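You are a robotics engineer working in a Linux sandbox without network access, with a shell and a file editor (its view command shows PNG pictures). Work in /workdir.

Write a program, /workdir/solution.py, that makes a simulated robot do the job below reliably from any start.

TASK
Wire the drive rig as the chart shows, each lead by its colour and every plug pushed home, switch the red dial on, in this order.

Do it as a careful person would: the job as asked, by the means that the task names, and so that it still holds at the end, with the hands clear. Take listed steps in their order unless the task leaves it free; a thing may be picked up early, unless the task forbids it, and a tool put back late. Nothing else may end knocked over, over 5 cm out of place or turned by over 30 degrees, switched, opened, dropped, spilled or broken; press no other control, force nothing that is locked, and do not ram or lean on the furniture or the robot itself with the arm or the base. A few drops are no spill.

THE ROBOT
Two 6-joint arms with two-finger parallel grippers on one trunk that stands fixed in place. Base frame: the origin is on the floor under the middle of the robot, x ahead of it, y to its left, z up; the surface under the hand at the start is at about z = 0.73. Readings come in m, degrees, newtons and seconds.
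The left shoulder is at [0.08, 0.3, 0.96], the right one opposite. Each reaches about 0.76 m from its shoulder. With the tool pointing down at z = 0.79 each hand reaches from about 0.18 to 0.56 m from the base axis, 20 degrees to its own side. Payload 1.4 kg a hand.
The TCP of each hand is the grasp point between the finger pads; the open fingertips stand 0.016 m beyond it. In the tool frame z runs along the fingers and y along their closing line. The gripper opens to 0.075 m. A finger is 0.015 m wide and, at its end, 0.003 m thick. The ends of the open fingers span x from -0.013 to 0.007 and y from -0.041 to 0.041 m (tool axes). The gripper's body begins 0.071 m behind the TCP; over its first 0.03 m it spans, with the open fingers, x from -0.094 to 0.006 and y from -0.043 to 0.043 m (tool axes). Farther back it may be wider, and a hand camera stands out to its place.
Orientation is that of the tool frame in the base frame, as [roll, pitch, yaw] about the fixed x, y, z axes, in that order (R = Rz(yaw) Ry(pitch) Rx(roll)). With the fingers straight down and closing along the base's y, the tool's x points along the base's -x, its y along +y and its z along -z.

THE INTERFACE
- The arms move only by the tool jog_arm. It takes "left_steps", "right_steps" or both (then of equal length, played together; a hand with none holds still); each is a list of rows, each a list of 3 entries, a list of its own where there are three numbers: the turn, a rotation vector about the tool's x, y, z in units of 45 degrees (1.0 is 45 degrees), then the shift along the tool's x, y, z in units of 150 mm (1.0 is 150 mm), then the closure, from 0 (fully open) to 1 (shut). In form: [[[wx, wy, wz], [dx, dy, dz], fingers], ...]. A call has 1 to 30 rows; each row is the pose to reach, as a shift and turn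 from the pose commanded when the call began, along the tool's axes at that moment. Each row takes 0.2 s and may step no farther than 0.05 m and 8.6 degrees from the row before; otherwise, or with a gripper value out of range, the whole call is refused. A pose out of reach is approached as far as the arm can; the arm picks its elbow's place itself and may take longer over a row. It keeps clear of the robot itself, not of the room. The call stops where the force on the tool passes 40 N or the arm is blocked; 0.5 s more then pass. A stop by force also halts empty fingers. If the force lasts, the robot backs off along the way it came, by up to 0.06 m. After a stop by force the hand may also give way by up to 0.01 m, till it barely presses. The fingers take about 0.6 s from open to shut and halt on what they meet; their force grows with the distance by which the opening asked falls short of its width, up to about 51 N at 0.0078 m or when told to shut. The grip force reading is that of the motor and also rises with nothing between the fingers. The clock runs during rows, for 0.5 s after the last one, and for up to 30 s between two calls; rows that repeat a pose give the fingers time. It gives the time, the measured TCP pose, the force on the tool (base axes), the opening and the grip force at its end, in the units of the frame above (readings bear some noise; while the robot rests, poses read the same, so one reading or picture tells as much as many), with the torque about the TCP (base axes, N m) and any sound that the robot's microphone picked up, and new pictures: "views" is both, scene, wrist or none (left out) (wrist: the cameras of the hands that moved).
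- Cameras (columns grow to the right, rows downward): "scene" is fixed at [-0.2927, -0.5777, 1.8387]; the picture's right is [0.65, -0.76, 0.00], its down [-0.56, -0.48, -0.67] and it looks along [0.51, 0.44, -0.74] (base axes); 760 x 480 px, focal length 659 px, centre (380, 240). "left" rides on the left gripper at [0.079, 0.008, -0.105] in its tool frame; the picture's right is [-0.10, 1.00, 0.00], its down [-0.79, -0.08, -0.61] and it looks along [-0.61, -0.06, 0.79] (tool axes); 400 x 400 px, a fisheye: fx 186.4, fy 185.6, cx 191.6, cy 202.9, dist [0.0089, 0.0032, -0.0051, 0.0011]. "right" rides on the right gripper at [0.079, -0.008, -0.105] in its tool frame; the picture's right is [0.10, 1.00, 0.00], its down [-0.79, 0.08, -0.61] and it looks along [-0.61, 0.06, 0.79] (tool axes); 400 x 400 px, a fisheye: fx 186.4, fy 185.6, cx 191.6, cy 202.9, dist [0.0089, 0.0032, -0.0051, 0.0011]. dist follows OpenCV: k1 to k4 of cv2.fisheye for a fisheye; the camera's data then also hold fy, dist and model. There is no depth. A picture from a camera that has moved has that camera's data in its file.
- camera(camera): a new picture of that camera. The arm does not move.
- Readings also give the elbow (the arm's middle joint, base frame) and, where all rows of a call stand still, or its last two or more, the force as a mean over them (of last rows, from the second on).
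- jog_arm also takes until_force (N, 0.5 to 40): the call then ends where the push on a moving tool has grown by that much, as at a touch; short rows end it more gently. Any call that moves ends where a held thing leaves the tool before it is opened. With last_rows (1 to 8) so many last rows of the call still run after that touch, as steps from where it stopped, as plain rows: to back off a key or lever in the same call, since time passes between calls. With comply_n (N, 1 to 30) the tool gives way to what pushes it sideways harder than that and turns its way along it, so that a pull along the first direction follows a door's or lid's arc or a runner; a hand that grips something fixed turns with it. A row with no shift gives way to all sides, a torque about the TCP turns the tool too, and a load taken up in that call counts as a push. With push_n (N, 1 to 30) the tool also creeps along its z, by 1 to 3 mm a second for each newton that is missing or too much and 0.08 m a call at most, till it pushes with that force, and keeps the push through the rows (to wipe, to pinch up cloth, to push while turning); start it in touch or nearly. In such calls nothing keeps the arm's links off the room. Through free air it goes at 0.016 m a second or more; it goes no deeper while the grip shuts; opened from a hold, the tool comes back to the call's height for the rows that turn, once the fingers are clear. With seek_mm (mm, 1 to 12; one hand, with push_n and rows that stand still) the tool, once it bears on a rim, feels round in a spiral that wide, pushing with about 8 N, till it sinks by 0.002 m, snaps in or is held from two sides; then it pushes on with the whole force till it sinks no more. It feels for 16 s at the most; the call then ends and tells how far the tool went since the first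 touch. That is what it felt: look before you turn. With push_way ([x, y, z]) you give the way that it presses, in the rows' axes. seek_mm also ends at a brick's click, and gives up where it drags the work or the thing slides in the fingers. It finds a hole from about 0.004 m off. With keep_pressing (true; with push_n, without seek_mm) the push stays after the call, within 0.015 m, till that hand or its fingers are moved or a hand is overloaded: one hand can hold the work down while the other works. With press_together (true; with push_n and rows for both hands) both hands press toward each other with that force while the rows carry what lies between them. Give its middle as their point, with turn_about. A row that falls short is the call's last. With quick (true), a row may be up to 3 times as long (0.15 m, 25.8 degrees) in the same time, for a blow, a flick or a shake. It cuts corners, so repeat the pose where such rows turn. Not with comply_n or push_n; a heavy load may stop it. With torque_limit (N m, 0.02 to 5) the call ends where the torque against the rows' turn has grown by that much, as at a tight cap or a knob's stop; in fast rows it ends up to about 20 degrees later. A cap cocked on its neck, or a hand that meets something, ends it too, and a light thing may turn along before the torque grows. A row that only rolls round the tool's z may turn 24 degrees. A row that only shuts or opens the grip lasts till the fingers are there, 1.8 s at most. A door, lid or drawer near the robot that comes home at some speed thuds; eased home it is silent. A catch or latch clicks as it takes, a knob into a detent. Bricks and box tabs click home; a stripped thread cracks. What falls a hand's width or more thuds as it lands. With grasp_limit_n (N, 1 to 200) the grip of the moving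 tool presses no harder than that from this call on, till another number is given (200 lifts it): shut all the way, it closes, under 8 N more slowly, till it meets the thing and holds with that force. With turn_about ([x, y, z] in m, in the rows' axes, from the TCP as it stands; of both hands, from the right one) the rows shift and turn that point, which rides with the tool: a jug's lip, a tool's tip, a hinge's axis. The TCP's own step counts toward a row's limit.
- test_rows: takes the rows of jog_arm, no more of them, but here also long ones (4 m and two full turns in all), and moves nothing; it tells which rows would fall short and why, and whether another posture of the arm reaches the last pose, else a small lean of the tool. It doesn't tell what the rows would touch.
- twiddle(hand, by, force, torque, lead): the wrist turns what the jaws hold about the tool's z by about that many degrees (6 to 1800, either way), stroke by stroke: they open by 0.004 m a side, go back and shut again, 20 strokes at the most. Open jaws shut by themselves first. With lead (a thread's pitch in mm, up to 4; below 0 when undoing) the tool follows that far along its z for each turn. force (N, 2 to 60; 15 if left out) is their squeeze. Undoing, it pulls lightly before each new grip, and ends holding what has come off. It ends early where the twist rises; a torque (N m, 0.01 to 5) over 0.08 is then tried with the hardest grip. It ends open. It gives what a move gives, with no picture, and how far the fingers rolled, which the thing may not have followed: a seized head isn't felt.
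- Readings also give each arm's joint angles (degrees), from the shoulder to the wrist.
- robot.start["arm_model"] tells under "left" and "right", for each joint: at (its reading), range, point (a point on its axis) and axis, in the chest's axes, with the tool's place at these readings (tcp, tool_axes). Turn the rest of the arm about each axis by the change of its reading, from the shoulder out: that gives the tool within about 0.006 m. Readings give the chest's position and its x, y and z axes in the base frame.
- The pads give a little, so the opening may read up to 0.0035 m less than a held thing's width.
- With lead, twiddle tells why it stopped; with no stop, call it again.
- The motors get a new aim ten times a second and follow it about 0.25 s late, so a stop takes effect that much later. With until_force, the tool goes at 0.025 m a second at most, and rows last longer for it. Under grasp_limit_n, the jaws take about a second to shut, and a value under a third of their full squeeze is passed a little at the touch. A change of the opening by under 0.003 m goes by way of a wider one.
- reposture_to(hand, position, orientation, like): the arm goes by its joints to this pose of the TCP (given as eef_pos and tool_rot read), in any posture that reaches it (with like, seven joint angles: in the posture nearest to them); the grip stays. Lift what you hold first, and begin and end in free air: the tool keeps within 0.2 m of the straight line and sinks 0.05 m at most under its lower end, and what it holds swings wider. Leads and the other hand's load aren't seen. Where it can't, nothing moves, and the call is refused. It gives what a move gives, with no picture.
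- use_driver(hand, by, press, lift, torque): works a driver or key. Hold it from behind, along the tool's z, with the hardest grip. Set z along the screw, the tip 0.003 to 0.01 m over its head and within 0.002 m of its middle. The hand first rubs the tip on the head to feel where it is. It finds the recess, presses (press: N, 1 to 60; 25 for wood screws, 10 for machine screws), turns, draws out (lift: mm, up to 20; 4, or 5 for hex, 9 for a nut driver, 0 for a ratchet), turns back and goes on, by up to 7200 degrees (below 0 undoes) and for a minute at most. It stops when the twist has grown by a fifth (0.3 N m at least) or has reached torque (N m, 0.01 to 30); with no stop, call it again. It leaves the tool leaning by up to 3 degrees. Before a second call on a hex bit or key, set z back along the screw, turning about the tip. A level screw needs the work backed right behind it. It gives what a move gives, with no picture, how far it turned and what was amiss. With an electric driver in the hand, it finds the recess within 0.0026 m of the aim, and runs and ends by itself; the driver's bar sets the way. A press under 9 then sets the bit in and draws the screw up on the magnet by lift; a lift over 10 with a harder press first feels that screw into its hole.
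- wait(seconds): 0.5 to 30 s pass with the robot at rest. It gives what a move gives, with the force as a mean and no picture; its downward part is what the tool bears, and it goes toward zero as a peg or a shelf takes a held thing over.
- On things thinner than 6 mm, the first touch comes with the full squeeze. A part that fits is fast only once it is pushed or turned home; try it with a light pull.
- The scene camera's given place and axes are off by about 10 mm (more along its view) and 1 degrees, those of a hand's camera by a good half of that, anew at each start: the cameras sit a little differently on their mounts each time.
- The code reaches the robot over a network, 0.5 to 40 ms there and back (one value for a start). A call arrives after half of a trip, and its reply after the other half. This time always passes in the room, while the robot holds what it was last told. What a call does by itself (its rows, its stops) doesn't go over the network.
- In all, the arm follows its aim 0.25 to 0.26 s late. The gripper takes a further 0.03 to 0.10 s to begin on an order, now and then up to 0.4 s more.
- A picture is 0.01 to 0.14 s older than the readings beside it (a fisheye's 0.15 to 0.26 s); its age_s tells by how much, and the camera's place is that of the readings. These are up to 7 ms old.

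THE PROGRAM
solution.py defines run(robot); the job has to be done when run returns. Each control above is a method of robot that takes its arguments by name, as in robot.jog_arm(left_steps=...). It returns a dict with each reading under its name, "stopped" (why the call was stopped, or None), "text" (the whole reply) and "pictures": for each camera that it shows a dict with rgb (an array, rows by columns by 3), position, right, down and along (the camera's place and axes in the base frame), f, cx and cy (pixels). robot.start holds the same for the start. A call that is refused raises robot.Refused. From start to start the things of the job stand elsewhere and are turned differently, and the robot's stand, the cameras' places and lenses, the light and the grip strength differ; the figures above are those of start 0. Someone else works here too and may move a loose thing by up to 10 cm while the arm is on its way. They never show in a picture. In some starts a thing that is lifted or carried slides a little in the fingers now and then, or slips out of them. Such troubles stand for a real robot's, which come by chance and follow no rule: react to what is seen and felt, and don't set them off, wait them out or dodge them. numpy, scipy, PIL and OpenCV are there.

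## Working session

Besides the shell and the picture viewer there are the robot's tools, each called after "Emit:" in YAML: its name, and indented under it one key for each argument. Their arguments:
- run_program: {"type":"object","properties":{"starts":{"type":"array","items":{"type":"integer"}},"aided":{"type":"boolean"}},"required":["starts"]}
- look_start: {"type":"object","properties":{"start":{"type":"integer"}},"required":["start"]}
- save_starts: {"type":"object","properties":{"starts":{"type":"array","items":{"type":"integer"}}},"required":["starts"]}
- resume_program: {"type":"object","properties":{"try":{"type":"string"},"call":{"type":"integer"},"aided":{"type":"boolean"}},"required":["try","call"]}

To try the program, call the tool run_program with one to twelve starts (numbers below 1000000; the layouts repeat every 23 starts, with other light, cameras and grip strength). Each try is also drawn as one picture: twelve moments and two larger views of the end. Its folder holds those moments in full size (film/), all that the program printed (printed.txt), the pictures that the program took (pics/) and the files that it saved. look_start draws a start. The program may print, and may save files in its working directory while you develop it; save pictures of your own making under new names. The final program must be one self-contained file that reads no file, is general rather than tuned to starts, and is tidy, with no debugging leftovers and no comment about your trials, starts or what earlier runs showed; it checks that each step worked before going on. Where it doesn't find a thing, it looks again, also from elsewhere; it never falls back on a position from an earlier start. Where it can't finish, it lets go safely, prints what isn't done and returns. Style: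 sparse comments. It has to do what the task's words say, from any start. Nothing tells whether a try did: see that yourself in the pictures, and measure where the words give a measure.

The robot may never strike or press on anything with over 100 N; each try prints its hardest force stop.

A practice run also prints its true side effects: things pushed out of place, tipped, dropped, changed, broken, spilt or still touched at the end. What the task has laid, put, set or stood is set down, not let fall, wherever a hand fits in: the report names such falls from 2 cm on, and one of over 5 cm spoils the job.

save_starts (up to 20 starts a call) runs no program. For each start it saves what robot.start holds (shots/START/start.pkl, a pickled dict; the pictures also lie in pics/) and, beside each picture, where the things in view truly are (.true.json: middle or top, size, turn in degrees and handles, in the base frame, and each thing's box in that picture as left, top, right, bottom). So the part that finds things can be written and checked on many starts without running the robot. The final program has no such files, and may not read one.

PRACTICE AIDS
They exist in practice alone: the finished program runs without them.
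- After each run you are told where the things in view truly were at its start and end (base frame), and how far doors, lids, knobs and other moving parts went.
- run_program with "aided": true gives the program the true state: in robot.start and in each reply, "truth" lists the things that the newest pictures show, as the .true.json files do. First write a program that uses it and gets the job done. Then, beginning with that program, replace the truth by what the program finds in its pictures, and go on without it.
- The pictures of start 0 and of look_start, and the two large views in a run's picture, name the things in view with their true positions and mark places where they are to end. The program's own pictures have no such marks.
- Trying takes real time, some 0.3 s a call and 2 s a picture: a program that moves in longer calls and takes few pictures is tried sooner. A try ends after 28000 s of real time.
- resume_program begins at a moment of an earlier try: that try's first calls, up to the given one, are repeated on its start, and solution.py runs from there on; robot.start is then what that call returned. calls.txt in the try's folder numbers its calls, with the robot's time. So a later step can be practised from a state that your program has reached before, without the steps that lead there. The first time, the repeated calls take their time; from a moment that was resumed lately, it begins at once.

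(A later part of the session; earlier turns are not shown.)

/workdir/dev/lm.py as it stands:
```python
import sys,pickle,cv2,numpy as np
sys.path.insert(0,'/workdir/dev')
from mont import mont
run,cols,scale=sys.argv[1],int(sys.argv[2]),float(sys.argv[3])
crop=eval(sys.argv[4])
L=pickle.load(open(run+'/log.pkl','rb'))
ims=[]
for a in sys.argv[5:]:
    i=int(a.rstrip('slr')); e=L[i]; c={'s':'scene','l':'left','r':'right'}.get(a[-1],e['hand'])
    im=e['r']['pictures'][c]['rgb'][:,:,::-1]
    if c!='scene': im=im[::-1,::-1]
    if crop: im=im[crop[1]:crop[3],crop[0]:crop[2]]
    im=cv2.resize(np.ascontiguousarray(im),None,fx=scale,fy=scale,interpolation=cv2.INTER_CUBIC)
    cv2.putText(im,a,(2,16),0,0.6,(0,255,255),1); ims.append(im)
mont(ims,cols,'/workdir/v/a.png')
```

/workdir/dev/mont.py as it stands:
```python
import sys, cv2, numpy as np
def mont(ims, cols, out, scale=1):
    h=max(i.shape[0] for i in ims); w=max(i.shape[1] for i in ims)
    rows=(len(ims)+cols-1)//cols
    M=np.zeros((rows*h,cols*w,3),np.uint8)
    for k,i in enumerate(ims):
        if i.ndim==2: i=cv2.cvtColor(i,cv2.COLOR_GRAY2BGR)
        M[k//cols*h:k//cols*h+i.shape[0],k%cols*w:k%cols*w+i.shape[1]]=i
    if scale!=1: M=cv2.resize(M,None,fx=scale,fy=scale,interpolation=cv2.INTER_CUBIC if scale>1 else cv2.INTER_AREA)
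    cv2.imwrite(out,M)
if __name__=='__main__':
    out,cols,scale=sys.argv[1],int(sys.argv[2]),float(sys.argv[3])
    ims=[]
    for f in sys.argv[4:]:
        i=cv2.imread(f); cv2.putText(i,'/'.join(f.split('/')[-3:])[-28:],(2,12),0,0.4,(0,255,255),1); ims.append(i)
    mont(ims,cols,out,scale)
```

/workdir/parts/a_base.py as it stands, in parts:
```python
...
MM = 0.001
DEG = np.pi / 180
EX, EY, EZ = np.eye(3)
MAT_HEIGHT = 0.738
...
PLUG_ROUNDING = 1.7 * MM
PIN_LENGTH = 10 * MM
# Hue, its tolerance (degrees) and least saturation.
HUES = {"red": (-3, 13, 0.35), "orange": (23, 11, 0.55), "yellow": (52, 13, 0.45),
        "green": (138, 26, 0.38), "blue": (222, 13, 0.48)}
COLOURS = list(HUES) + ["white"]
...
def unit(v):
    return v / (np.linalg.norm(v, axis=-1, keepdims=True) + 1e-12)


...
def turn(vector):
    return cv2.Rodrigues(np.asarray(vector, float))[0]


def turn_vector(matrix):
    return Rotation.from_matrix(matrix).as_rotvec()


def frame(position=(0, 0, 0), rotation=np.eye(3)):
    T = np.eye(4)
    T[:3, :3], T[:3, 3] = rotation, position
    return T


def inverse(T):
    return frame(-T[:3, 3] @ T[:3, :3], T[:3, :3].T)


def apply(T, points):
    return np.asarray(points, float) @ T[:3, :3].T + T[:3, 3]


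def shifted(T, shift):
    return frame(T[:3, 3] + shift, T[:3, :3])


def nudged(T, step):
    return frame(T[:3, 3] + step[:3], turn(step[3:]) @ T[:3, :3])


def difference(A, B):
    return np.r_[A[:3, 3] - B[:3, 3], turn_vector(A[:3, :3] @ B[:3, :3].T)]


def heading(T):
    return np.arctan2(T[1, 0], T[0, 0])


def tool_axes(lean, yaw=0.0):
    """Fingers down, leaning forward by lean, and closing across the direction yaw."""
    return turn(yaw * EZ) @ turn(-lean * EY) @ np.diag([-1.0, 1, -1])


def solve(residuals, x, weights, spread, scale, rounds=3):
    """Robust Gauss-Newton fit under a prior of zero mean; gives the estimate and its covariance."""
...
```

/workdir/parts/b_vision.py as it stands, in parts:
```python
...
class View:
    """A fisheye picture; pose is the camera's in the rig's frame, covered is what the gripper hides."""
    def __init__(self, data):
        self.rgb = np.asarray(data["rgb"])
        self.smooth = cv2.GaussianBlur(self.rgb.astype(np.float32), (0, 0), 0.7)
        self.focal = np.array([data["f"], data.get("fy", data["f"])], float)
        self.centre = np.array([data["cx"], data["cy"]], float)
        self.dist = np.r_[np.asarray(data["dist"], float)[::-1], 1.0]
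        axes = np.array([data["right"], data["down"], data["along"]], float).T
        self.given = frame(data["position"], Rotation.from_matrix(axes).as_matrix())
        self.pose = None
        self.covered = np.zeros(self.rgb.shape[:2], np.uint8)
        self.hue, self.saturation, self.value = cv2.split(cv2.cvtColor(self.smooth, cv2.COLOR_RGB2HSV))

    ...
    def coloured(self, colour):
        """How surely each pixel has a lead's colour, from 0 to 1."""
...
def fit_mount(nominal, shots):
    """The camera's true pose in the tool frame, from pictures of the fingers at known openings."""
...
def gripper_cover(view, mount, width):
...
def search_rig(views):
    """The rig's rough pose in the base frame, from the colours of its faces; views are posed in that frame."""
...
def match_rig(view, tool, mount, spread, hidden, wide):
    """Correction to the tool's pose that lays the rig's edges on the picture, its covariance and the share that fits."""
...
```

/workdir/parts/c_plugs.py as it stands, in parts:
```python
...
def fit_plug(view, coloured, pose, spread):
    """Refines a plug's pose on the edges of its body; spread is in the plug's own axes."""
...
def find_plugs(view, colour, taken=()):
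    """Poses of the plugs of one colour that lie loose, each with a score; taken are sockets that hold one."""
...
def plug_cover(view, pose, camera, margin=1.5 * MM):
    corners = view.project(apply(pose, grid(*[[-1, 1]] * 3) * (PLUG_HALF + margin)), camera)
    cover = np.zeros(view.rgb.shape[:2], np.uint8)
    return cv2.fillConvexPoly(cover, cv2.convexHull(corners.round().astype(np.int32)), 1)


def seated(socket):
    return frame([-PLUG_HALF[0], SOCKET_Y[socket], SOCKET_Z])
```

View /workdir/start0/pics/000_scene.png

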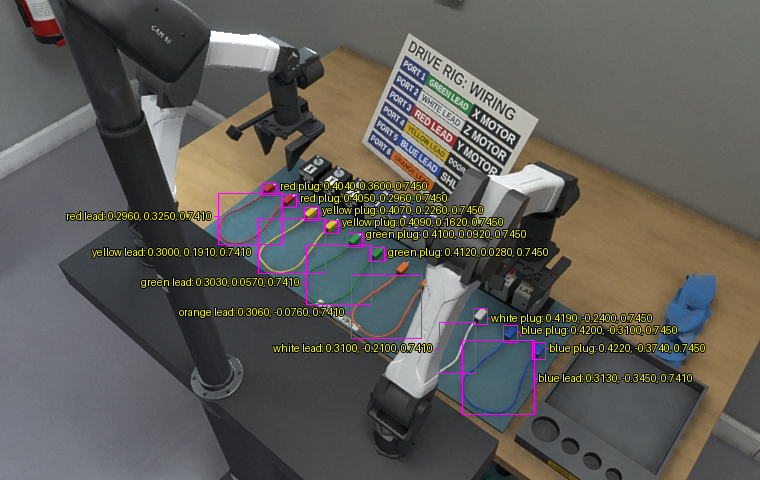

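```bash
cd /workdir && python -c "
import pickle
L=pickle.load(open('runs/005_start5/log.pkl','rb'))
for i,e in enumerate(L): print(i,e['hand'],e['cp'],list(e['r'].get('pictures',{}).keys()), e['r'][e['hand']+'_tool_rot'], e['r'][e['hand']+'_gripper_width'])
print(L[3]['r']['text'])
print(L[3]['r']['truth'])
"; python -c "
import pickle
d=pickle.load(open('shots/0/start.pkl','rb'))
print(d['arm_model']); print(d.keys()); print({k:v for k,v in d['pictures']['left'].items() if k!='rgb'})
print(pickle.load(open('dev/fing.pkl','rb'))[2])"
```

```text
0 left [0.53 0.25 0.86] ['left'] [-179.8, 5.1, 179.8] 0.0145
1 left [0.37 0.25 0.82] ['left'] [179.9, 17.5, -144.2] 0.0335
2 left [0.44  0.25  0.785] ['left'] [179.8, 24.8, -179.9] 0.0145
3 left [0.44 0.26 0.79] [] [179.8, 24.9, -179.8] 0.0145
4 left [0.44  0.25  0.785] ['left'] [180.0, 25.1, -180.0] 0.0145
5 left [0.42 0.25 0.87] [] [179.7, 19.6, 179.9] 0.0145
6 left [0.53 0.17 0.86] ['left'] [179.8, 5.3, 179.8] 0.0145
7 left [0.37 0.17 0.82] ['left'] [179.8, 8.3, -144.3] 0.0335
8 left [0.44  0.17  0.785] ['left'] [180.0, 25.5, -179.7] 0.0145
9 left [0.44 0.18 0.79] [] [179.8, 25.0, -179.8] 0.0145
10 left [0.44  0.17  0.785] ['left'] [-179.9, 25.1, -179.9] 0.0145
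11 left [0.42 0.17 0.87] [] [179.6, 19.9, 179.8] 0.0145
12 left [0.48 0.09 0.86] ['left'] [179.8, 5.4, 179.9] 0.0145
13 left [0.37 0.09 0.82] ['left'] [-180.0, 12.4, 173.8] 0.0335
14 left [0.44  0.09  0.785] ['left'] [180.0, 24.5, 179.7] 0.0145
15 left [0.44 0.1  0.79] [] [179.6, 24.4, 179.9] 0.0145
16 left [0.44  0.09  0.785] ['left'] [-180.0, 24.7, 179.9] 0.0145
17 left [0.42 0.09 0.87] [] [179.5, 19.7, 179.7] 0.0145
18 left [0.48 0.02 0.86] ['left'] [179.9, 15.4, 179.8] 0.0145
19 left [0.37 0.02 0.82] ['left'] [179.8, 25.2, 172.5] 0.0335
20 left [0.44  0.02  0.785] ['left'] [-179.9, 25.1, 179.5] 0.0145
21 left [0.44 0.03 0.79] [] [179.6, 24.7, 179.8] 0.0145
22 left [0.44  0.02  0.785] ['left'] [-179.9, 25.1, 179.9] 0.0145
23 left [0.42 0.02 0.87] [] [179.4, 19.8, 179.7] 0.0145
24 left [ 0.48 -0.05  0.86] ['left'] [179.9, 16.1, 179.9] 0.0145
25 left [ 0.37 -0.05  0.82] ['left'] [179.4, 18.9, 142.7] 0.0335
26 left [ 0.44  -0.05   0.785] ['left'] [-179.7, 25.9, 179.9] 0.0145
27 left [ 0.44 -0.04  0.79] [] [179.5, 25.3, -180.0] 0.0145
28 left [ 0.44  -0.05   0.785] ['left'] [-179.6, 26.0, -179.8] 0.0145
29 left [ 0.42 -0.05  0.87] [] [179.5, 20.5, 179.7] 0.0145
30 left [0.3  0.35 0.88] ['left'] [179.7, 0.9, -179.9] 0.0375
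31 right [ 0.53 -0.36  0.86] ['right'] [179.9, 5.1, 179.8] 0.0147
32 right [ 0.37 -0.36  0.82] ['right'] [180.0, 23.5, -176.9] 0.0338
33 right [ 0.44  -0.36   0.785] ['right'] [-180.0, 25.0, -179.7] 0.0147
34 right [ 0.44 -0.35  0.79] [] [179.8, 24.9, -179.7] 0.0147
35 right [ 0.44  -0.36   0.785] ['right'] [180.0, 25.2, -179.9] 0.0147
36 right [ 0.42 -0.36  0.87] [] [179.8, 19.8, 179.9] 0.0147
37 right [ 0.53 -0.28  0.86] ['right'] [179.8, 5.2, -179.9] 0.0147
38 right [ 0.37 -0.28  0.82] ['right'] [-179.8, 13.1, -157.4] 0.0338
39 right [ 0.44  -0.28   0.785] ['right'] [-180.0, 24.7, -179.5] 0.0147
40 right [ 0.44 -0.27  0.79] [] [-179.9, 24.3, -179.7] 0.0147
41 right [ 0.44  -0.28   0.785] ['right'] [179.9, 25.0, 180.0] 0.0147
42 right [ 0.42 -0.28  0.87] [] [-179.8, 19.8, -179.8] 0.0147
43 right [ 0.48 -0.2   0.86] ['right'] [-179.8, 5.2, -179.7] 0.0147
44 right [ 0.37 -0.2   0.82] ['right'] [-180.0, 12.4, 176.4] 0.0338
45 right [ 0.44  -0.2    0.785] ['right'] [179.8, 24.8, 179.9] 0.0147
46 right [ 0.44 -0.19  0.79] [] [179.8, 24.9, -179.9] 0.0147
47 right [ 0.44  -0.2    0.785] ['right'] [179.8, 25.3, 180.0] 0.0147
48 right [ 0.42 -0.2   0.87] [] [-179.8, 19.8, -179.6] 0.0147
49 right [ 0.48 -0.12  0.86] ['right'] [180.0, 5.2, 179.9] 0.0147
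50 right [ 0.37 -0.12  0.82] ['right'] [179.9, 8.0, 172.5] 0.0338
51 right [ 0.44  -0.12   0.785] ['right'] [179.6, 25.1, 179.6] 0.0147
52 right [ 0.44 -0.11  0.79] [] [179.8, 25.2, 179.7] 0.0147
53 right [ 0.44  -0.12   0.785] ['right'] [-180.0, 25.1, 179.8] 0.0147
54 right [ 0.42 -0.12  0.87] [] [-179.5, 19.8, -179.9] 0.0147
55 right [ 0.48 -0.04  0.86] ['right'] [-179.8, 15.3, 180.0] 0.0147
56 right [ 0.37 -0.04  0.82] ['right'] [-179.4, 9.7, 161.2] 0.0338
57 right [ 0.44  -0.04   0.785] ['right'] [179.3, 25.2, 179.8] 0.0147
58 right [ 0.44 -0.03  0.79] [] [179.6, 25.1, 179.9] 0.0147
59 right [ 0.44  -0.04   0.785] ['right'] [180.0, 25.0, -179.9] 0.0147
60 right [ 0.42 -0.04  0.87] [] [-179.5, 19.9, -179.7] 0.0147
61 right [ 0.3  -0.4   0.88] ['right'] [-180.0, 0.5, 179.8] 0.0377
t: 7.3
left_eef_pos: [0.4393, 0.2608, 0.7884]
left_tool_rot: [179.8, 24.9, -179.8]
left_force: [2.8, 0.6, -1.0]
left_moment: [0.01, -0.05, 0.03]
left_gripper_width: 0.0145
left_finger_force: 0.1
left_joint angles: [6.5, 26.1, 0.0, 120.7, 8.4, 93.1, 6.1]
left_elbow: [0.1949, 0.2842, 1.1967]
right_eef_pos: [0.3968, -0.3008, 0.8825]
right_tool_rot: [179.8, -0.3, 180.0]
right_force: [1.0, 0.2, -0.6]
right_moment: [-0.01, -0.01, 0.0]
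right_gripper_width: 0.075
right_finger_force: 0.1
right_joint angles: [-0.2, 27.2, 0.0, 93.2, 60.0, 89.8, -0.2]
right_elbow: [0.2011, -0.301, 1.195]
left joints allow a turn about the tool's z of: [130.0, -110.0]
chest position: [-0.0, 0.0, 0.96]
chest axes: [[1.0, 0.0, 0.0], [0.0, 1.0, 0.0], [0.0, 0.0, 1.0]]
[{'name': 'green lead', 'centre': [0.316, 0.017, 0.741], 'corners': [[0.249, -0.003, 0.74], [0.404, -0.015, 0.745], [0.404, 0.049, 0.745], [0.282, 0.064, 0.74]], 'top_z': 0.745}, {'name': 'green plug', 'centre': [0.425, 0.049, 0.745], 'size': [0.015, 0.015, 0.046], 'yaw': 90.0, 'tilt': 90, 'foot_top_z': [0.738, 0.753]}, {'name': 'green plug', 'centre': [0.425, -0.015, 0.745], 'size': [0.015, 0.015, 0.046], 'yaw': 90.0, 'tilt': 90, 'foot_top_z': [0.738, 0.753]}, {'name': 'red lead', 'centre': [0.316, 0.285, 0.741], 'corners': [[0.259, 0.316, 0.74], [0.258, 0.253, 0.74], [0.404, 0.253, 0.745], [0.404, 0.317, 0.745]], 'top_z': 0.745}, {'name': 'red plug', 'centre': [0.425, 0.317, 0.745], 'size': [0.015, 0.015, 0.046], 'yaw': 90.0, 'tilt': 90, 'foot_top_z': [0.738, 0.753]}, {'name': 'red plug', 'centre': [0.425, 0.253, 0.745], 'size': [0.015, 0.015, 0.046], 'yaw': 90.0, 'tilt': 90, 'foot_top_z': [0.738, 0.753]}, {'name': 'white lead', 'centre': [0.316, -0.251, 0.741], 'corners': [[0.249, -0.271, 0.74], [0.404, -0.283, 0.745], [0.404, -0.219, 0.745], [0.282, -0.204, 0.74]], 'top_z': 0.745}, {'name': 'white plug', 'centre': [0.425, -0.219, 0.745], 'size': [0.015, 0.015, 0.046], 'yaw': 90.0, 'tilt': 90, 'foot_top_z': [0.738, 0.753]}, {'name': 'white plug', 'centre': [0.425, -0.283, 0.745], 'size': [0.015, 0.015, 0.046], 'yaw': 90.0, 'tilt': 90, 'foot_top_z': [0.738, 0.753]}, {'name': 'blue lead', 'centre': [0.316, -0.385, 0.741], 'corners': [[0.261, -0.35, 0.74], [0.265,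 -0.424, 0.74], [0.404, -0.417, 0.745], [0.404, -0.353, 0.745]], 'top_z': 0.745}, {'name': 'blue plug', 'centre': [0.425, -0.353, 0.745], 'size': [0.015, 0.015, 0.046], 'yaw': 90.0, 'tilt': 90, 'foot_top_z': [0.738, 0.753]}, {'name': 'blue plug', 'centre': [0.425, -0.417, 0.745], 'size': [0.015, 0.015, 0.046], 'yaw': 90.0, 'tilt': 90, 'foot_top_z': [0.738, 0.753]}, {'name': 'yellow lead', 'centre': [0.316, 0.151, 0.741], 'corners': [[0.264, 0.191, 0.74], [0.261, 0.115, 0.74], [0.404, 0.119, 0.745], [0.404, 0.183, 0.745]], 'top_z': 0.745}, {'name': 'yellow plug', 'centre': [0.425, 0.183, 0.745], 'size': [0.015, 0.015, 0.046], 'yaw': 90.0, 'tilt': 90, 'foot_top_z': [0.738, 0.753]}, {'name': 'yellow plug', 'centre': [0.425, 0.119, 0.745], 'size': [0.015, 0.015, 0.046], 'yaw': 90.0, 'tilt': 90, 'foot_top_z': [0.738, 0.753]}, {'name': 'orange lead', 'centre': [0.316, -0.117, 0.741], 'corners': [[0.264, -0.077, 0.74], [0.261, -0.153, 0.74], [0.404, -0.149, 0.745], [0.404, -0.085, 0.745]], 'top_z': 0.745}]
{'left': {'at': [0.41, 27.11, 0.0, 92.48, 61.79, 89.81, -0.16], 'range': [[-148.0, 173.0], [-88.0, 118.0], [0.0, 0.0], [2.0, 175.0], [-88.0, 88.0], [2.0, 178.0], [-118.0, 118.0]], 'point': [[0.06, 0.3, -0.0409], [0.08, 0.2998, 0.0], [0.08, 0.2998, 0.0], [0.2003, 0.299, 0.235], [0.443, 0.2973, 0.1662], [0.4807, 0.297, 0.0912], [0.4403, 0.2972, 0.0569]], 'axis': [[0.0, 0.0, -1.0], [0.0071, 1.0, 0.0], [0.0, 0.0, 0.0], [0.0071, 1.0, 0.0], [0.0071, 1.0, 0.0], [0.9997, -0.0071, -0.0242], [0.0242, 0.0031, 0.9997]], 'slides': [False, False, False, False, False, False, False], 'tcp': [0.3932, 0.2972, -0.073], 'tool_axes': [[-0.9997, 0.0099, 0.0242], [0.0098, 0.9999, -0.0034], [-0.0242, -0.0031, -0.9997]]}, 'right': {'at': [0.23, 27.26, 0.0, 93.11, 59.61, 90.25, -0.2], 'range': [[-148.0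, 173.0], [-88.0, 118.0], [0.0, 0.0], [2.0, 175.0], [-88.0, 88.0], [2.0, 178.0], [-118.0, 118.0]], 'point': [[0.06, -0.3, -0.0409], [0.08, -0.2999, 0.0], [0.08, -0.2999, 0.0], [0.2009, -0.2994, 0.2347], [0.4426, -0.2985, 0.1625], [0.4821, -0.2983, 0.0886], [0.4427, -0.2986, 0.0532]], 'axis': [[0.0, 0.0, 1.0], [-0.004, 1.0, 0.0], [0.0, 0.0, 0.0], [-0.004, 1.0, 0.0], [-0.004, 1.0, 0.0], [-1.0, -0.004, -0.0002], [0.0002, -0.0044, -1.0]], 'slides': [False, False, False, False, False, False, False], 'tcp': [0.3987, -0.2995, -0.0778], 'tool_axes': [[-1.0, -0.0074, -0.0002], [-0.0074, 1.0, -0.0044], [0.0002, -0.0044, -1.0]]}}
dict_keys(['stopped', 'text', 't', 'left_eef_pos', 'left_tool_rot', 'left_force', 'left_moment', 'left_gripper_width', 'left_finger_force', 'left_joint angles', 'left_elbow', 'right_eef_pos', 'right_tool_rot', 'right_force', 'right_moment', 'right_gripper_width', 'right_finger_force', 'right_joint angles', 'right_elbow', 'chest position', 'chest axes', 'pictures', 'arm_model'])
{'position': array([0.3165, 0.3064, 0.9934]), 'right': array([ 0.107 ,  0.9942, -0.0074]), 'down': array([ 0.8004, -0.0817,  0.5938]), 'along': array([ 0.5897, -0.0695, -0.8046]), 'f': 186.4, 'cx': 191.6, 'cy': 202.9, 'fy': 185.6, 'dist': array([ 0.0089,  0.0032, -0.0051,  0.0011]), 'model': 'fisheye', 'age_s': 0.18}
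{'left': array([[-9.73076588e-02, -7.87181615e-01, -6.08996161e-01,
         7.91397210e-02],
       [ 9.95254329e-01, -7.70882862e-02, -5.93819622e-02,
         7.93709109e-03],
       [-2.02081457e-04, -6.11884385e-01,  7.90947190e-01,
        -1.04338112e-01],
       [ 0.00000000e+00,  0.00000000e+00,  0.00000000e+00,
         1.00000000e+00]]), 'right': array([[ 9.76734476e-02, -7.87042193e-01, -6.09117792e-01,
         7.93645546e-02],
       [ 9.95218454e-01,  7.70236825e-02,  6.00631438e-02,
        -7.87122368e-03],
       [-3.55732965e-04, -6.12071842e-01,  7.90802083e-01,
        -1.05082567e-01],
       [ 0.00000000e+00,  0.00000000e+00,  0.00000000e+00,
         1.00000000e+00]])}
```

```bash
cd /workdir && python dev/lm.py runs/005_start5 3 1.3 None 2 14 20 26 39 49
```

```text
(no output)
```

View /workdir/v/a.png

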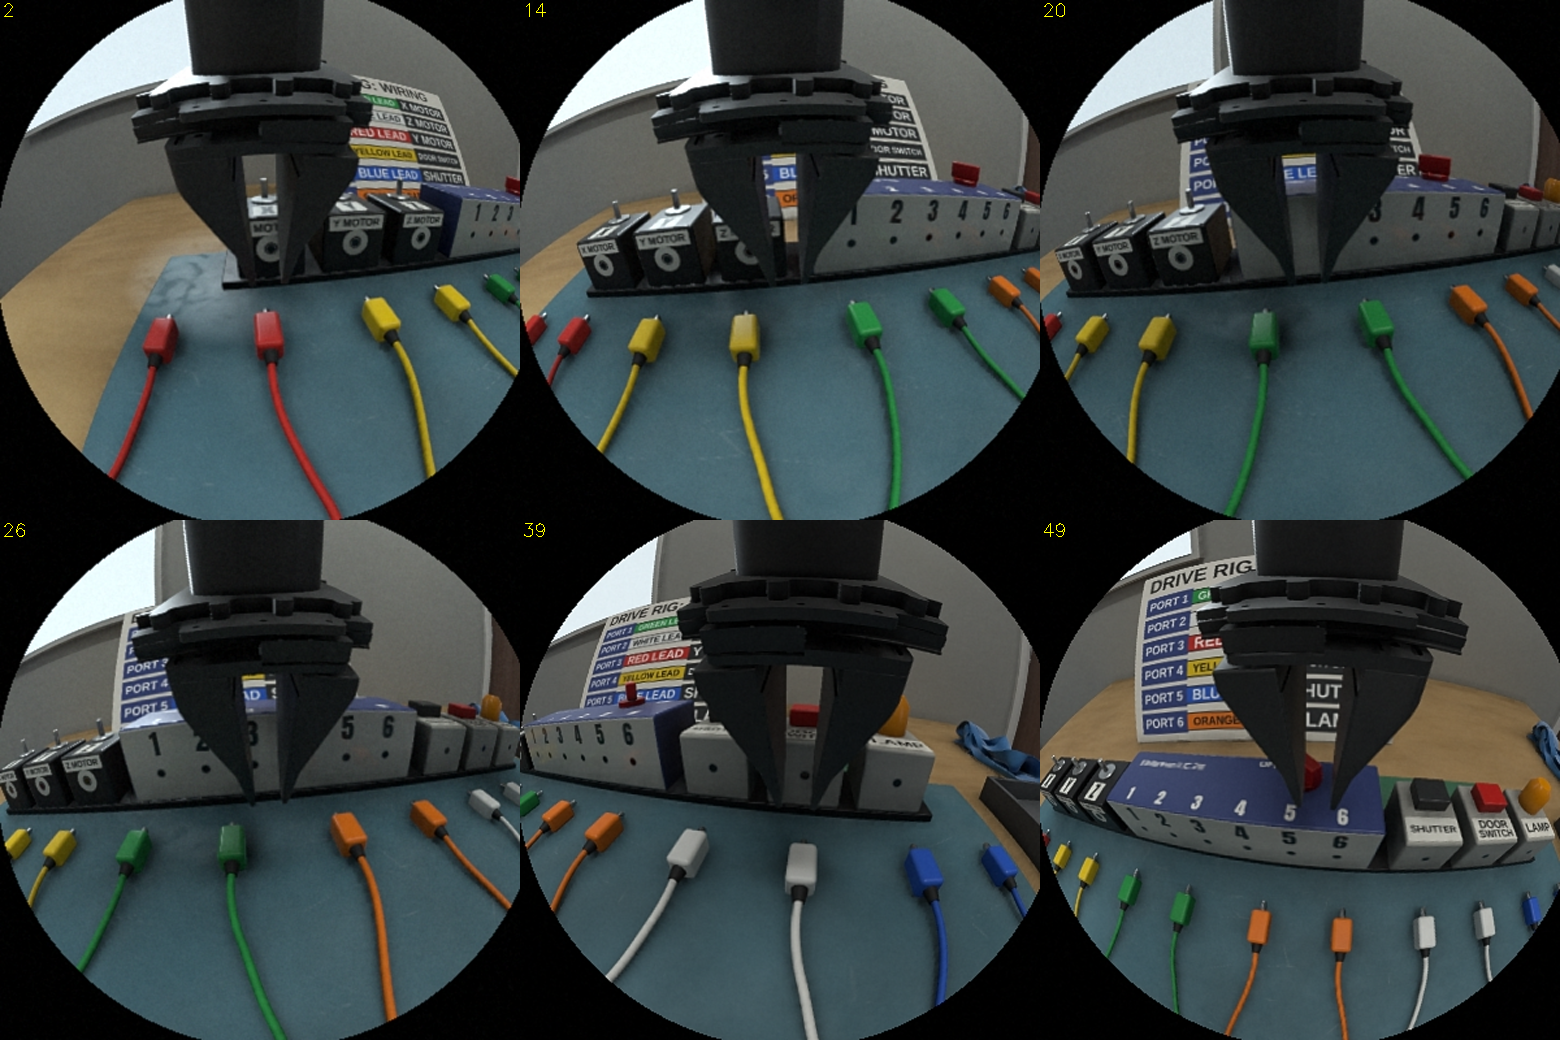

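```bash
cd /workdir && python dev/lm.py runs/006_start3 3 1.0 None 0 2 6 8 10 11
```

```text
Traceback (most recent call last):
  File "/workdir/dev/lm.py", line 10, in <module>
    im=e['r']['pictures'][c]['rgb'][:,:,::-1]
       ~~~~~~~~~~~~~~~~~~^^^
KeyError: 'left'
```

View /workdir/v/a.png

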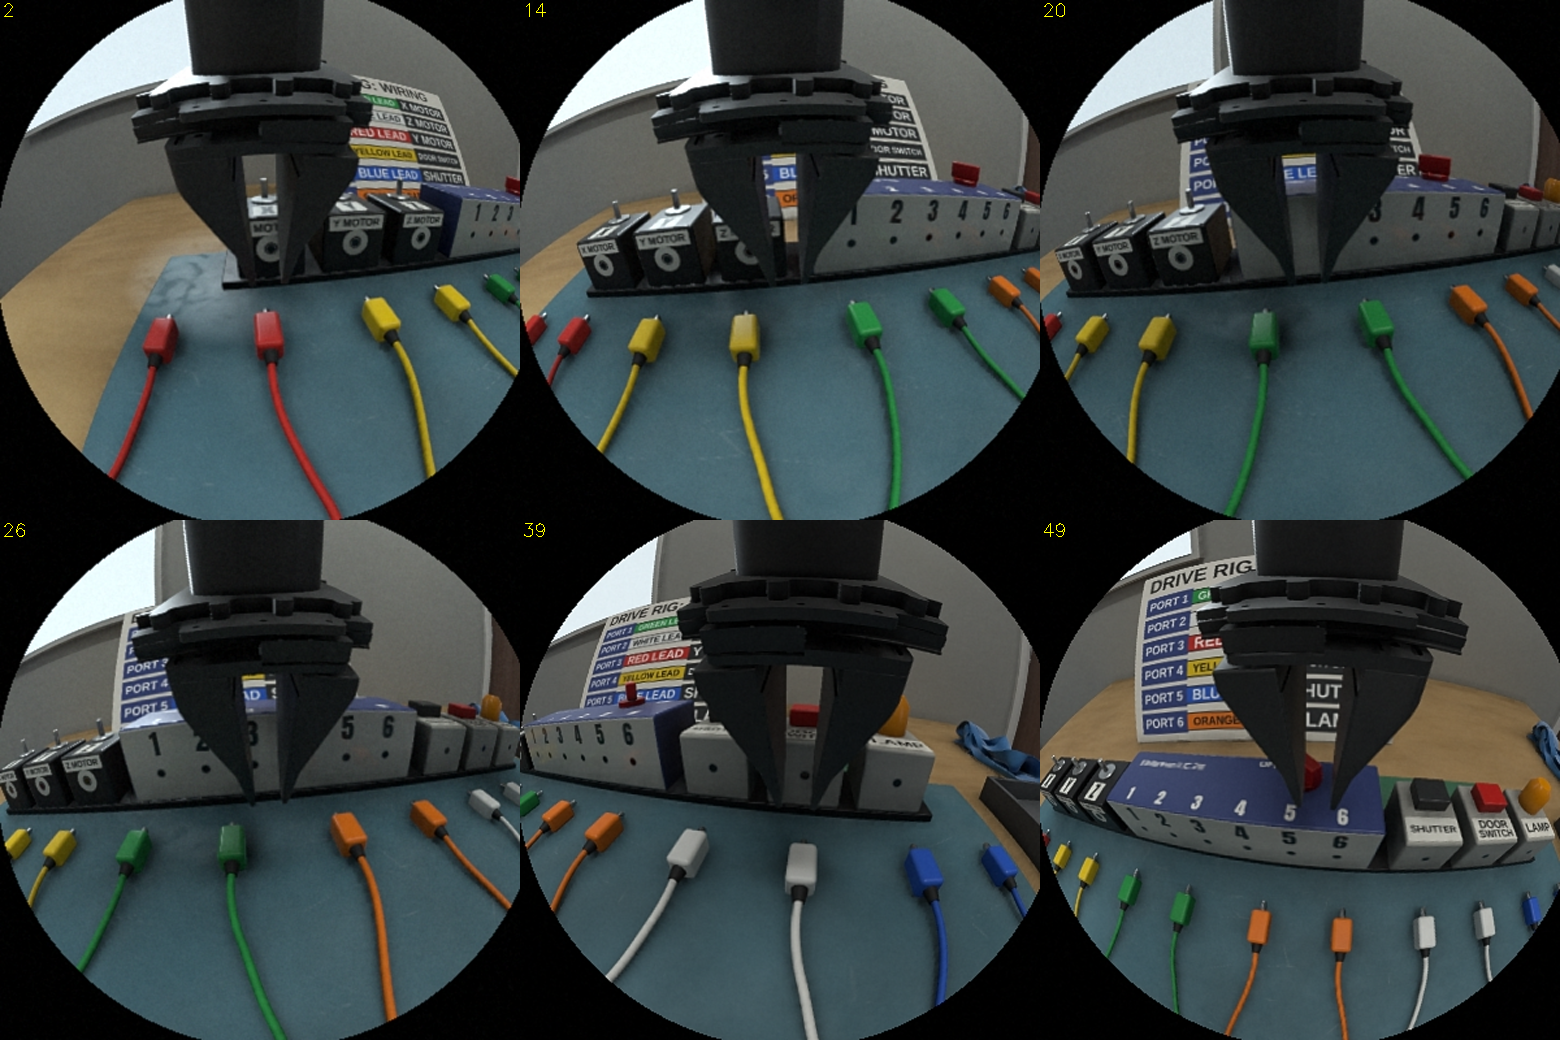

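```bash
cd /workdir && python dev/lm.py runs/006_start3 4 0.9 None 0 2 7 11
```

```text
(no output)
```

View /workdir/v/a.png

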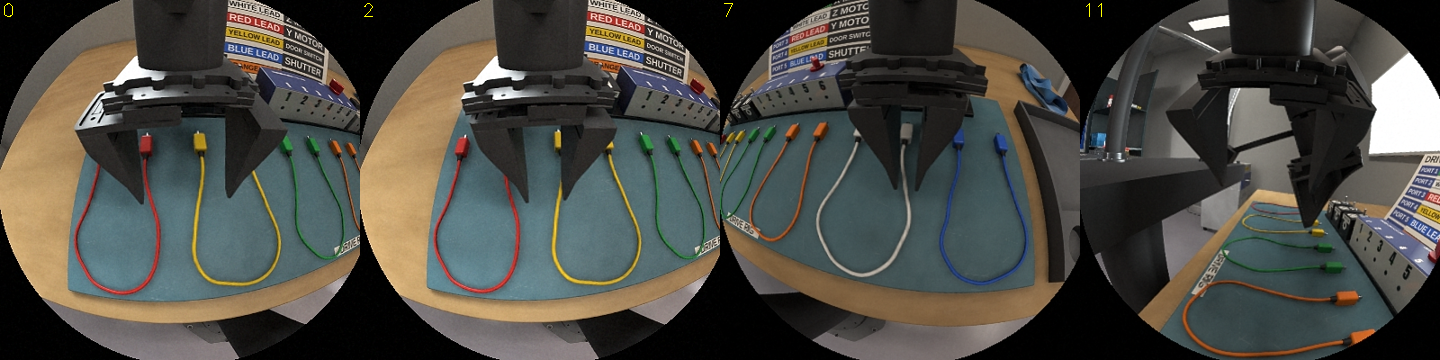

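```bash
cd /workdir && cat > parts/d_arm.py <<'EOF'
# ---------------------------------------------------------------- arms

class Chain:
    """An arm's joints in the base frame."""

    def __init__(self, model, chest):
        self.used = np.linalg.norm(model["axis"], axis=1) > 0.5
        self.home = np.radians(model["at"])[self.used]
        self.limits = np.radians(model["range"])[self.used]
        self.points = apply(chest, model["point"])[self.used]
        self.axes = unit(np.array(model["axis"], float)[self.used]) @ chest[:3, :3].T
        self.tool = chest @ frame(model["tcp"], Rotation.from_matrix(np.array(model["tool_axes"]).T).as_matrix())

    def forward(self, angles):
        T, points, axes = np.eye(4), [], []
        for point, axis, angle in zip(self.points, self.axes, angles - self.home):
            points.append(apply(T, point))
            axes.append(T[:3, :3] @ axis)
            rotation = turn(axis * angle)
            T = T @ frame(point - rotation @ point, rotation)
        tool, points, axes = T @ self.tool, np.array(points), np.array(axes)
        return tool, np.hstack([np.cross(axes, tool[:3, 3] - points), axes]).T, points

    def backward(self, goal, angles, margin=0.0):
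        """Joint angles for a pose, and whether they reach it."""
        weights = np.r_[1, 1, 1, 0.2, 0.2, 0.2]
        for _ in range(25):
            tool, jacobian, _ = self.forward(angles)
            miss, jacobian = difference(goal, tool) * weights, jacobian * weights[:, None]
            if np.linalg.norm(miss) < 0.3 * MM:
                return angles, True
            step = np.linalg.solve(jacobian.T @ jacobian + 1e-4 * np.eye(6), jacobian.T @ miss)
            angles = np.clip(angles + step * min(1, 0.5 / np.abs(step).max()),
                             self.limits[:, 0] + margin, self.limits[:, 1] - margin)
        return angles, False

    def influence(self, angles):
        """How faults of the joints, the stand, the tool's seat and sag move the tool off its reading."""
        tool, jacobian, points = self.forward(angles)
        stand = np.eye(6)
        stand[:3, 3:] = np.cross(np.eye(3), tool[:3, 3] - [0.45, 0, MAT_HEIGHT]).T
        levers = np.linalg.norm((points[3:5] - points[1:3])[:, :2], axis=1)
        return np.hstack([jacobian, stand, np.kron(np.eye(2), tool[:3, :3]), jacobian[:, 1:3] * levers])


class Arm:
    """Moves a hand to true poses in the rig's frame, and learns from its pictures how far the readings are off."""

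    FAULTS = np.r_[[0.025] * 6, 0.012, 0.012, 0.004, 0.006, 0.006, 0.02, [0.002] * 3, [0.01] * 3, 0.03, 0.03]
    PLAY = np.diag(np.r_[[1.2 * MM] * 3, [0.4 * DEG] * 3]) ** 2

    def __init__(self, robot, name):
        start = robot.start
        self.robot, self.name, self.side = robot, name, 1 if name == "left" else -1
        self.chain = Chain(start["arm_model"][name], frame(start["chest position"], np.array(start["chest axes"]).T))
        self.note(start)
        self.aim, self.opening = self.read, FULL_OPENING
        self.mount = inverse(self.read) @ View(start["pictures"][name]).given
        self.assume(np.eye(4))

    def assume(self, rig):
        self.rig = rig
        self.faults, self.doubt = np.zeros(len(self.FAULTS)), np.diag(self.FAULTS) ** 2
        self.leftover, self.seen_from = np.zeros(6), self.angles

    def note(self, reply):
        name = self.name
        rotation = Rotation.from_euler("xyz", reply[name + "_tool_rot"], degrees=True).as_matrix()
        self.read = frame(reply[name + "_eef_pos"], rotation)
        self.angles = np.radians(reply[name + "_joint angles"])[self.chain.used]
        self.width = reply[name + "_gripper_width"]
        self.force = np.array(reply[name + "_force"], float)
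        self.stopped = reply["stopped"]

    def error(self, angles):
        nearness = np.exp(-((angles - self.seen_from) ** 2).sum() / 0.4 ** 2)
        return self.chain.influence(angles) @ self.faults + nearness * self.leftover

    @property
    def tool(self):
        return inverse(self.rig) @ nudged(self.read, self.error(self.angles))

    def reading_for(self, tool, margin=0.0):
        """What the hand reads when it truly is at tool, and whether it gets there."""
        angles = self.angles
        for _ in range(3):
            read = nudged(self.rig @ tool, -self.error(angles))
            angles, reached = self.chain.backward(read, angles, margin)
        return read, reached

    def jog(self, aims, pace=0.025, hold=0, **options):
        """Plays a path of commanded poses in the base frame."""
        path = [self.aim]
        for aim in aims:
            step, begin = difference(aim, path[-1]), path[-1]
            count = int(max(np.linalg.norm(step[:3]) / pace, np.linalg.norm(step[3:]) / (6 * DEG))) + 1
            path += [nudged(begin, step * k / count) for k in range(1, count + 1)]
        path = path[1:] + path[-1:] * hold
        closure = float(np.clip(1 - self.opening / FULL_OPENING, 0, 1))
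        for first in range(0, len(path), 30):
            steps = [inverse(self.aim) @ pose for pose in path[first:first + 30]]
            rows = [[(turn_vector(step[:3, :3]) / (45 * DEG)).tolist(), (step[:3, 3] / 0.15).tolist(), closure]
                    for step in steps]
            self.note(self.robot.jog_arm(**{self.name + "_steps": rows}, **options))
            self.aim = self.aim @ steps[-1]
            if self.stopped:
                self.aim = self.read
                return False
        return True

    def move(self, *tools, **options):
        return self.jog([self.reading_for(tool)[0] for tool in tools], **options)

    def settle(self, tool, tolerance=0.5 * MM, tries=5):
        """Corrects the command till the soft joints have come to the pose."""
        for _ in range(tries):
            miss = difference(self.reading_for(tool)[0], self.read)
            trace("  settle", fmt(miss))  # DEV
            if np.abs(miss * [1, 1, 1, 0.03, 0.03, 0.03]).max() < tolerance:
                return True
            self.jog([nudged(self.aim, 0.8 * miss)], hold=1)
        return False

    def grip(self, opening):
        self.opening = opening
        self.jog([], hold=2)

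    def picture(self):
        data = self.robot.camera(camera=self.name)["pictures"][self.name]
        return self.prepare(View(data))

    def prepare(self, view):
        view.covered = gripper_cover(view, self.mount, self.width)
        view.pose = self.tool @ self.mount
        return view

    def locate(self, view, clutter=()):
        """Finds the hand's true pose from the rig in a picture; clutter are plugs in front of the rig."""
        influence, tool = self.chain.influence(self.angles), self.tool
        to_rig = np.kron(np.eye(2), self.rig[:3, :3].T)
        spread = to_rig @ (influence @ self.doubt @ influence.T + 2 * self.PLAY) @ to_rig.T
        hidden = cv2.dilate(view.covered, np.ones((7, 7), np.uint8))
        for plug in clutter:
            hidden |= plug_cover(view, plug, tool @ self.mount, 3 * MM)
        result = match_rig(view, tool, self.mount, spread, hidden, False)
        if result[2] < 0.75:
            result = max(result, match_rig(view, tool, self.mount, 2 * spread, hidden, True), key=lambda r: r[2])
        correction, covariance, view.quality = result
        trace("  locate", self.name, fmt(correction), "sd", fmt(np.sqrt(np.diag(covariance))), "q %.2f" % view.quality)  # DEV
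        if view.quality > GOOD_MATCH:
            error = difference(self.rig @ nudged(tool, correction), self.read)
            noise = 4 * to_rig.T @ covariance @ to_rig + self.PLAY
            gain = self.doubt @ influence.T @ np.linalg.inv(influence @ self.doubt @ influence.T + noise)
            self.faults = self.faults + gain @ (error - influence @ self.faults)
            self.doubt = self.doubt - gain @ influence @ self.doubt
            self.doubt = (self.doubt + self.doubt.T) / 2
            self.leftover, self.seen_from = error - influence @ self.faults, self.angles
        view.pose = self.tool @ self.mount
        return view


EOF
python - <<'EOF'
import re
p='/workdir/parts/a_base.py'; s=open(p).read()
s=s.replace("PIN_LENGTH = 10 * MM\n","PIN_LENGTH = 10 * MM\nFULL_OPENING = 0.075\nGOOD_MATCH = 0.6\n")
open(p,'w').write(s)
p='/workdir/parts/b_vision.py'; s=open(p).read()
s=s.replace("        self.pose = None\n","        self.pose, self.quality = None, 0.0\n")
open(p,'w').write(s)
EOF
cat > dev/hook.py <<'EOF'


# ---------------------------------------------------------------- development harness
import pickle, time, traceback
np.set_printoptions(precision=1, suppress=True, linewidth=220)
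LOG, NOTES, LINES = [], [], []


def fmt(x):
    x = np.asarray(x, float)
    if x.shape == (4, 4):
        x = np.r_[x[:3, 3], Rotation.from_matrix(x[:3, :3]).as_euler("xyz")]
    return "[" + " ".join("%.1f" % v for v in x * np.r_[1e3, 1e3, 1e3, 57.3, 57.3, 57.3][:len(x)]) + "]"


def trace(*words):
    LINES.append("%d " % (len(LOG) - 1) + " ".join(str(w) for w in words))


def keep(**what):
    NOTES.append(dict(what, call=len(LOG) - 1))


def packed(reply):
    reply = dict(reply)
    reply["pictures"] = {k: dict(v, rgb=cv2.imencode(".png", np.asarray(v["rgb"]))[1]) for k, v in (reply.get("pictures") or {}).items()}
    return reply


class Proxy:
    def __init__(self, robot):
        self.robot, self.start, self.Refused = robot, robot.start, robot.Refused
        LOG.append(("start", {}, packed(robot.start)))

    def __getattr__(self, name):
        def call(**kw):
            reply = getattr(self.robot, name)(**kw)
            LOG.append((name, kw, packed(reply)))
            odd = [l for l in reply["text"].split("\n") if not l.startswith(("t:", "left_", "right_", "chest", "left joints", "right joints"))]
            if name != "camera" and (odd or reply["stopped"]):
                trace("REPLY", reply["stopped"], "|", " / ".join(odd)[:400])
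            return reply
        return call


job = run


def run(robot):
    began = time.time()
    try:
        job(Proxy(robot))
    except BaseException:
        trace(traceback.format_exc())
        print(traceback.format_exc())
    print("calls", len(LOG), "real %.0f cpu %.0f" % (time.time() - began, time.process_time()))
    open("trace.txt", "w").write("\n".join(LINES) + "\n")
    pickle.dump((LOG, NOTES), open("log.pkl", "wb"))
EOF
cat > dev/build.py <<'EOF'
import sys,re
args=sys.argv[1:]
final='final' in args
parts=['parts/%s.py'%p for p in ('a_base','b_vision','c_plugs','d_arm')]+[a for a in args if a.endswith('.py')]
s=''.join(open('/workdir/'+p).read() for p in parts)
if final: s=''.join(l for l in s.splitlines(True) if not l.rstrip().endswith('# DEV'))
else: s+=open('/workdir/dev/hook.py').read()
open('/workdir/solution.py','w').write(s.rstrip()+'\n'); compile(s,'s','exec'); print(len(s.splitlines()),'lines')
EOF
cat > dev/x1.py <<'EOF'
LEAN = 27 * DEG


def calibrate(arm):
    shots = []
    for opening in (0.06, 0.02):
        arm.opening = opening
        arm.move(frame([0.33, arm.side * 0.17, 0.815], tool_axes(-8 * DEG)), hold=2)
        shots.append((arm.picture(), arm.width))
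    nominal = arm.mount
    arm.mount = fit_mount(arm.mount, shots)
    trace("mount", fmt(difference(arm.mount, nominal)))


def survey(arms):
    views = []
    for arm in arms:
        calibrate(arm)
        arm.move(frame([0.37, arm.side * 0.13, 0.88], tool_axes(20 * DEG)), hold=1)
        views.append(arm.picture())
    rig = search_rig(views)
    trace("rig", fmt(rig))
    for arm, view in zip(arms, views):
        arm.assume(rig)
        arm.locate(view)


def truth(arm, colour):
    for e in LOG[::-1]:
        if e[2].get("truth"):
            return [(fmt(apply(inverse(arm.rig), t["centre"])), t["yaw"], t["tilt"]) for t in e[2]["truth"] if t["name"] == colour + " plug"]


def nearest(view, colour, spot):
    return min((p for _, p in find_plugs(view, colour)), key=lambda p: np.linalg.norm(p[:3, 3] - spot))


def grasp_pose(plug):
    yaw = heading(plug)
    return frame(plug[:3, 3] * [1, 1, 0] + turn(yaw * EZ) @ [-0.009, 0, 0.0192], tool_axes(LEAN, yaw))


def pick(arm, colour, y):
    plug = frame([-0.0588, y, 0.0075])
    arm.opening = 0.032
    arm.move(shifted(grasp_pose(plug), [-0.01, 0, 0.08]), hold=1)
    for up in (0.025, 0.025, 0):
        view = arm.locate(arm.picture())
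        plug = nearest(view, colour, plug[:3, 3])
        trace("plug", fmt(plug), "tool", fmt(arm.tool))
        goal = shifted(grasp_pose(plug), up * EZ)
        arm.move(goal, pace=0.012, hold=1)
        arm.settle(goal)
    view = arm.locate(arm.picture())
    trace("plug", fmt(nearest(view, colour, plug[:3, 3])), "tool", fmt(arm.tool), arm.force)
    arm.grip(0)
    view = arm.locate(arm.picture())
    plug, fit = fit_plug(view, view.coloured(colour), plug, np.r_[3 * MM, 3 * MM, 0.3 * MM, 3 * DEG, 2 * DEG, 5 * DEG])
    held = inverse(arm.tool) @ plug
    trace("gripped", arm.width, fmt(plug), "held", fmt(held), fit, arm.force)
    arm.move(shifted(arm.tool, 0.026 * EZ), hold=1)
    return check(arm, colour, held)


def check(arm, colour, held):
    view = arm.locate(arm.picture(), [arm.tool @ held])
    plug, fit = fit_plug(view, view.coloured(colour), arm.tool @ held, np.r_[0.7 * MM, 1 * MM, 1 * MM, 1 * DEG, 4 * DEG, 1 * DEG])
    keep(pose=view.pose, plugs=[plug])
    trace("check", arm.width, "plug", fmt(plug), "held", fmt(inverse(arm.tool) @ plug), "%.2f" % fit, "F", arm.force, truth(arm, colour))
    return inverse(arm.tool) @ plug


def run(robot):
    left, right = arms = Arm(robot, "left"), Arm(robot, "right")
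    survey(arms)
    left.move(inverse(left.rig) @ frame([0.38, 0.33, 0.9], tool_axes(LEAN)))
    for arm, colour, y, socket in ((right, "orange", -0.099, "PORT 6"), (left, "red", 0.303, "X MOTOR")):
        held = pick(arm, colour, y)
        for gap in (0.018, 0.014):
            goal = shifted(seated(socket), -gap * EX) @ inverse(held)
            arm.move(goal, pace=0.012, hold=1)
            arm.settle(goal, 0.3 * MM)
            held = check(arm, colour, held)
        for k in range(9):
            arm.jog([shifted(arm.aim, 0.003 * arm.rig[:3, 0])], hold=1)
            trace("push", k, "lag", fmt(difference(arm.aim, arm.read)))
            held = check(arm, colour, held)
            if arm.force[0] < -25:
                break
        arm.grip(0.028)
        arm.move(shifted(arm.tool, [-0.01, 0, 0.04]), hold=1)
        arm.locate(arm.picture())
        trace(truth(arm, colour))
EOF
python dev/build.py dev/x1.py
```

```text
817 lines
```

Emit:
run_program:
  starts: [0]
  aided: true

```text
start 0: the program ran to its end; ended at 30 s after 32 calls; force stops 0; side effects: none; picture: runs/007_start0/film.png
truly, at the start (base frame, m): green lead middle [0.303, 0.057, 0.741]; green plug middle [0.41, 0.092, 0.745], turned 91.0 degrees; green plug middle [0.412, 0.028, 0.745], turned 91.0 degrees; red lead middle [0.296, 0.325, 0.741]; red plug middle [0.404, 0.36, 0.745], turned 91.0 degrees; red plug middle [0.405, 0.296, 0.745], turned 91.0 degrees; white lead middle [0.31, -0.21, 0.741]; white plug middle [0.417, -0.176, 0.745], turned 91.0 degrees; white plug middle [0.419, -0.24, 0.745], turned 91.0 degrees; blue lead middle [0.313, -0.345, 0.741]; blue plug middle [0.42, -0.31, 0.745], turned 91.0 degrees; blue plug middle [0.422,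 -0.374, 0.745], turned 91.0 degrees; yellow lead middle [0.3, 0.191, 0.741]; yellow plug middle [0.407, 0.226, 0.745], turned 91.0 degrees; yellow plug middle [0.409, 0.162, 0.745], turned 91.0 degrees; orange lead middle [0.306, -0.076, 0.741]
truly, at the end (base frame, m): green lead middle [0.303, 0.057, 0.741]; green plug middle [0.41, 0.092, 0.745], turned 91.0 degrees; green plug middle [0.412, 0.028, 0.745], turned 91.0 degrees; red lead middle [0.296, 0.325, 0.741]; red plug middle [0.404, 0.36, 0.745], turned 91.0 degrees; red plug middle [0.405, 0.296, 0.745], turned 91.0 degrees; white lead middle [0.31, -0.21, 0.741]; white plug middle [0.417, -0.176, 0.745], turned 91.0 degrees; white plug middle [0.419, -0.24, 0.745], turned 91.0 degrees; blue lead middle [0.313, -0.345, 0.741]; blue plug middle [0.42, -0.31, 0.745], turned 91.0 degrees; blue plug middle [0.422, -0.374, 0.745], turned 91.0 degrees; yellow lead middle [0.3, 0.191, 0.741]; yellow plug middle [0.407, 0.226, 0.745], turned 91.0 degrees; yellow plug middle [0.409, 0.162, 0.745], turned 91.0 degrees; orange lead middle [0.306, -0.076, 0.741]
Traceback (most recent call last):
  File "solution.py", line 811, in run
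    job(Proxy(robot))
    ~~~^^^^^^^^^^^^^^
  File "solution.py", line 744, in run
    held = pick(arm, colour, y)
  File "solution.py", line 721, in pick
    trace("plug", fmt(nearest(view, colour, plug[:3, 3])), "tool", fmt(arm.tool), arm.force)
                      ~~~~~~~^^^^^^^^^^^^^^^^^^^^^^^^^^^
  File "solution.py", line 701, in nearest
    return min((p for _, p in find_plugs(view, colour)), key=lambda p: np.linalg.norm(p[:3, 3] - spot))
ValueError: min() iterable argument is empty

calls 33 real 36 cpu 3
```

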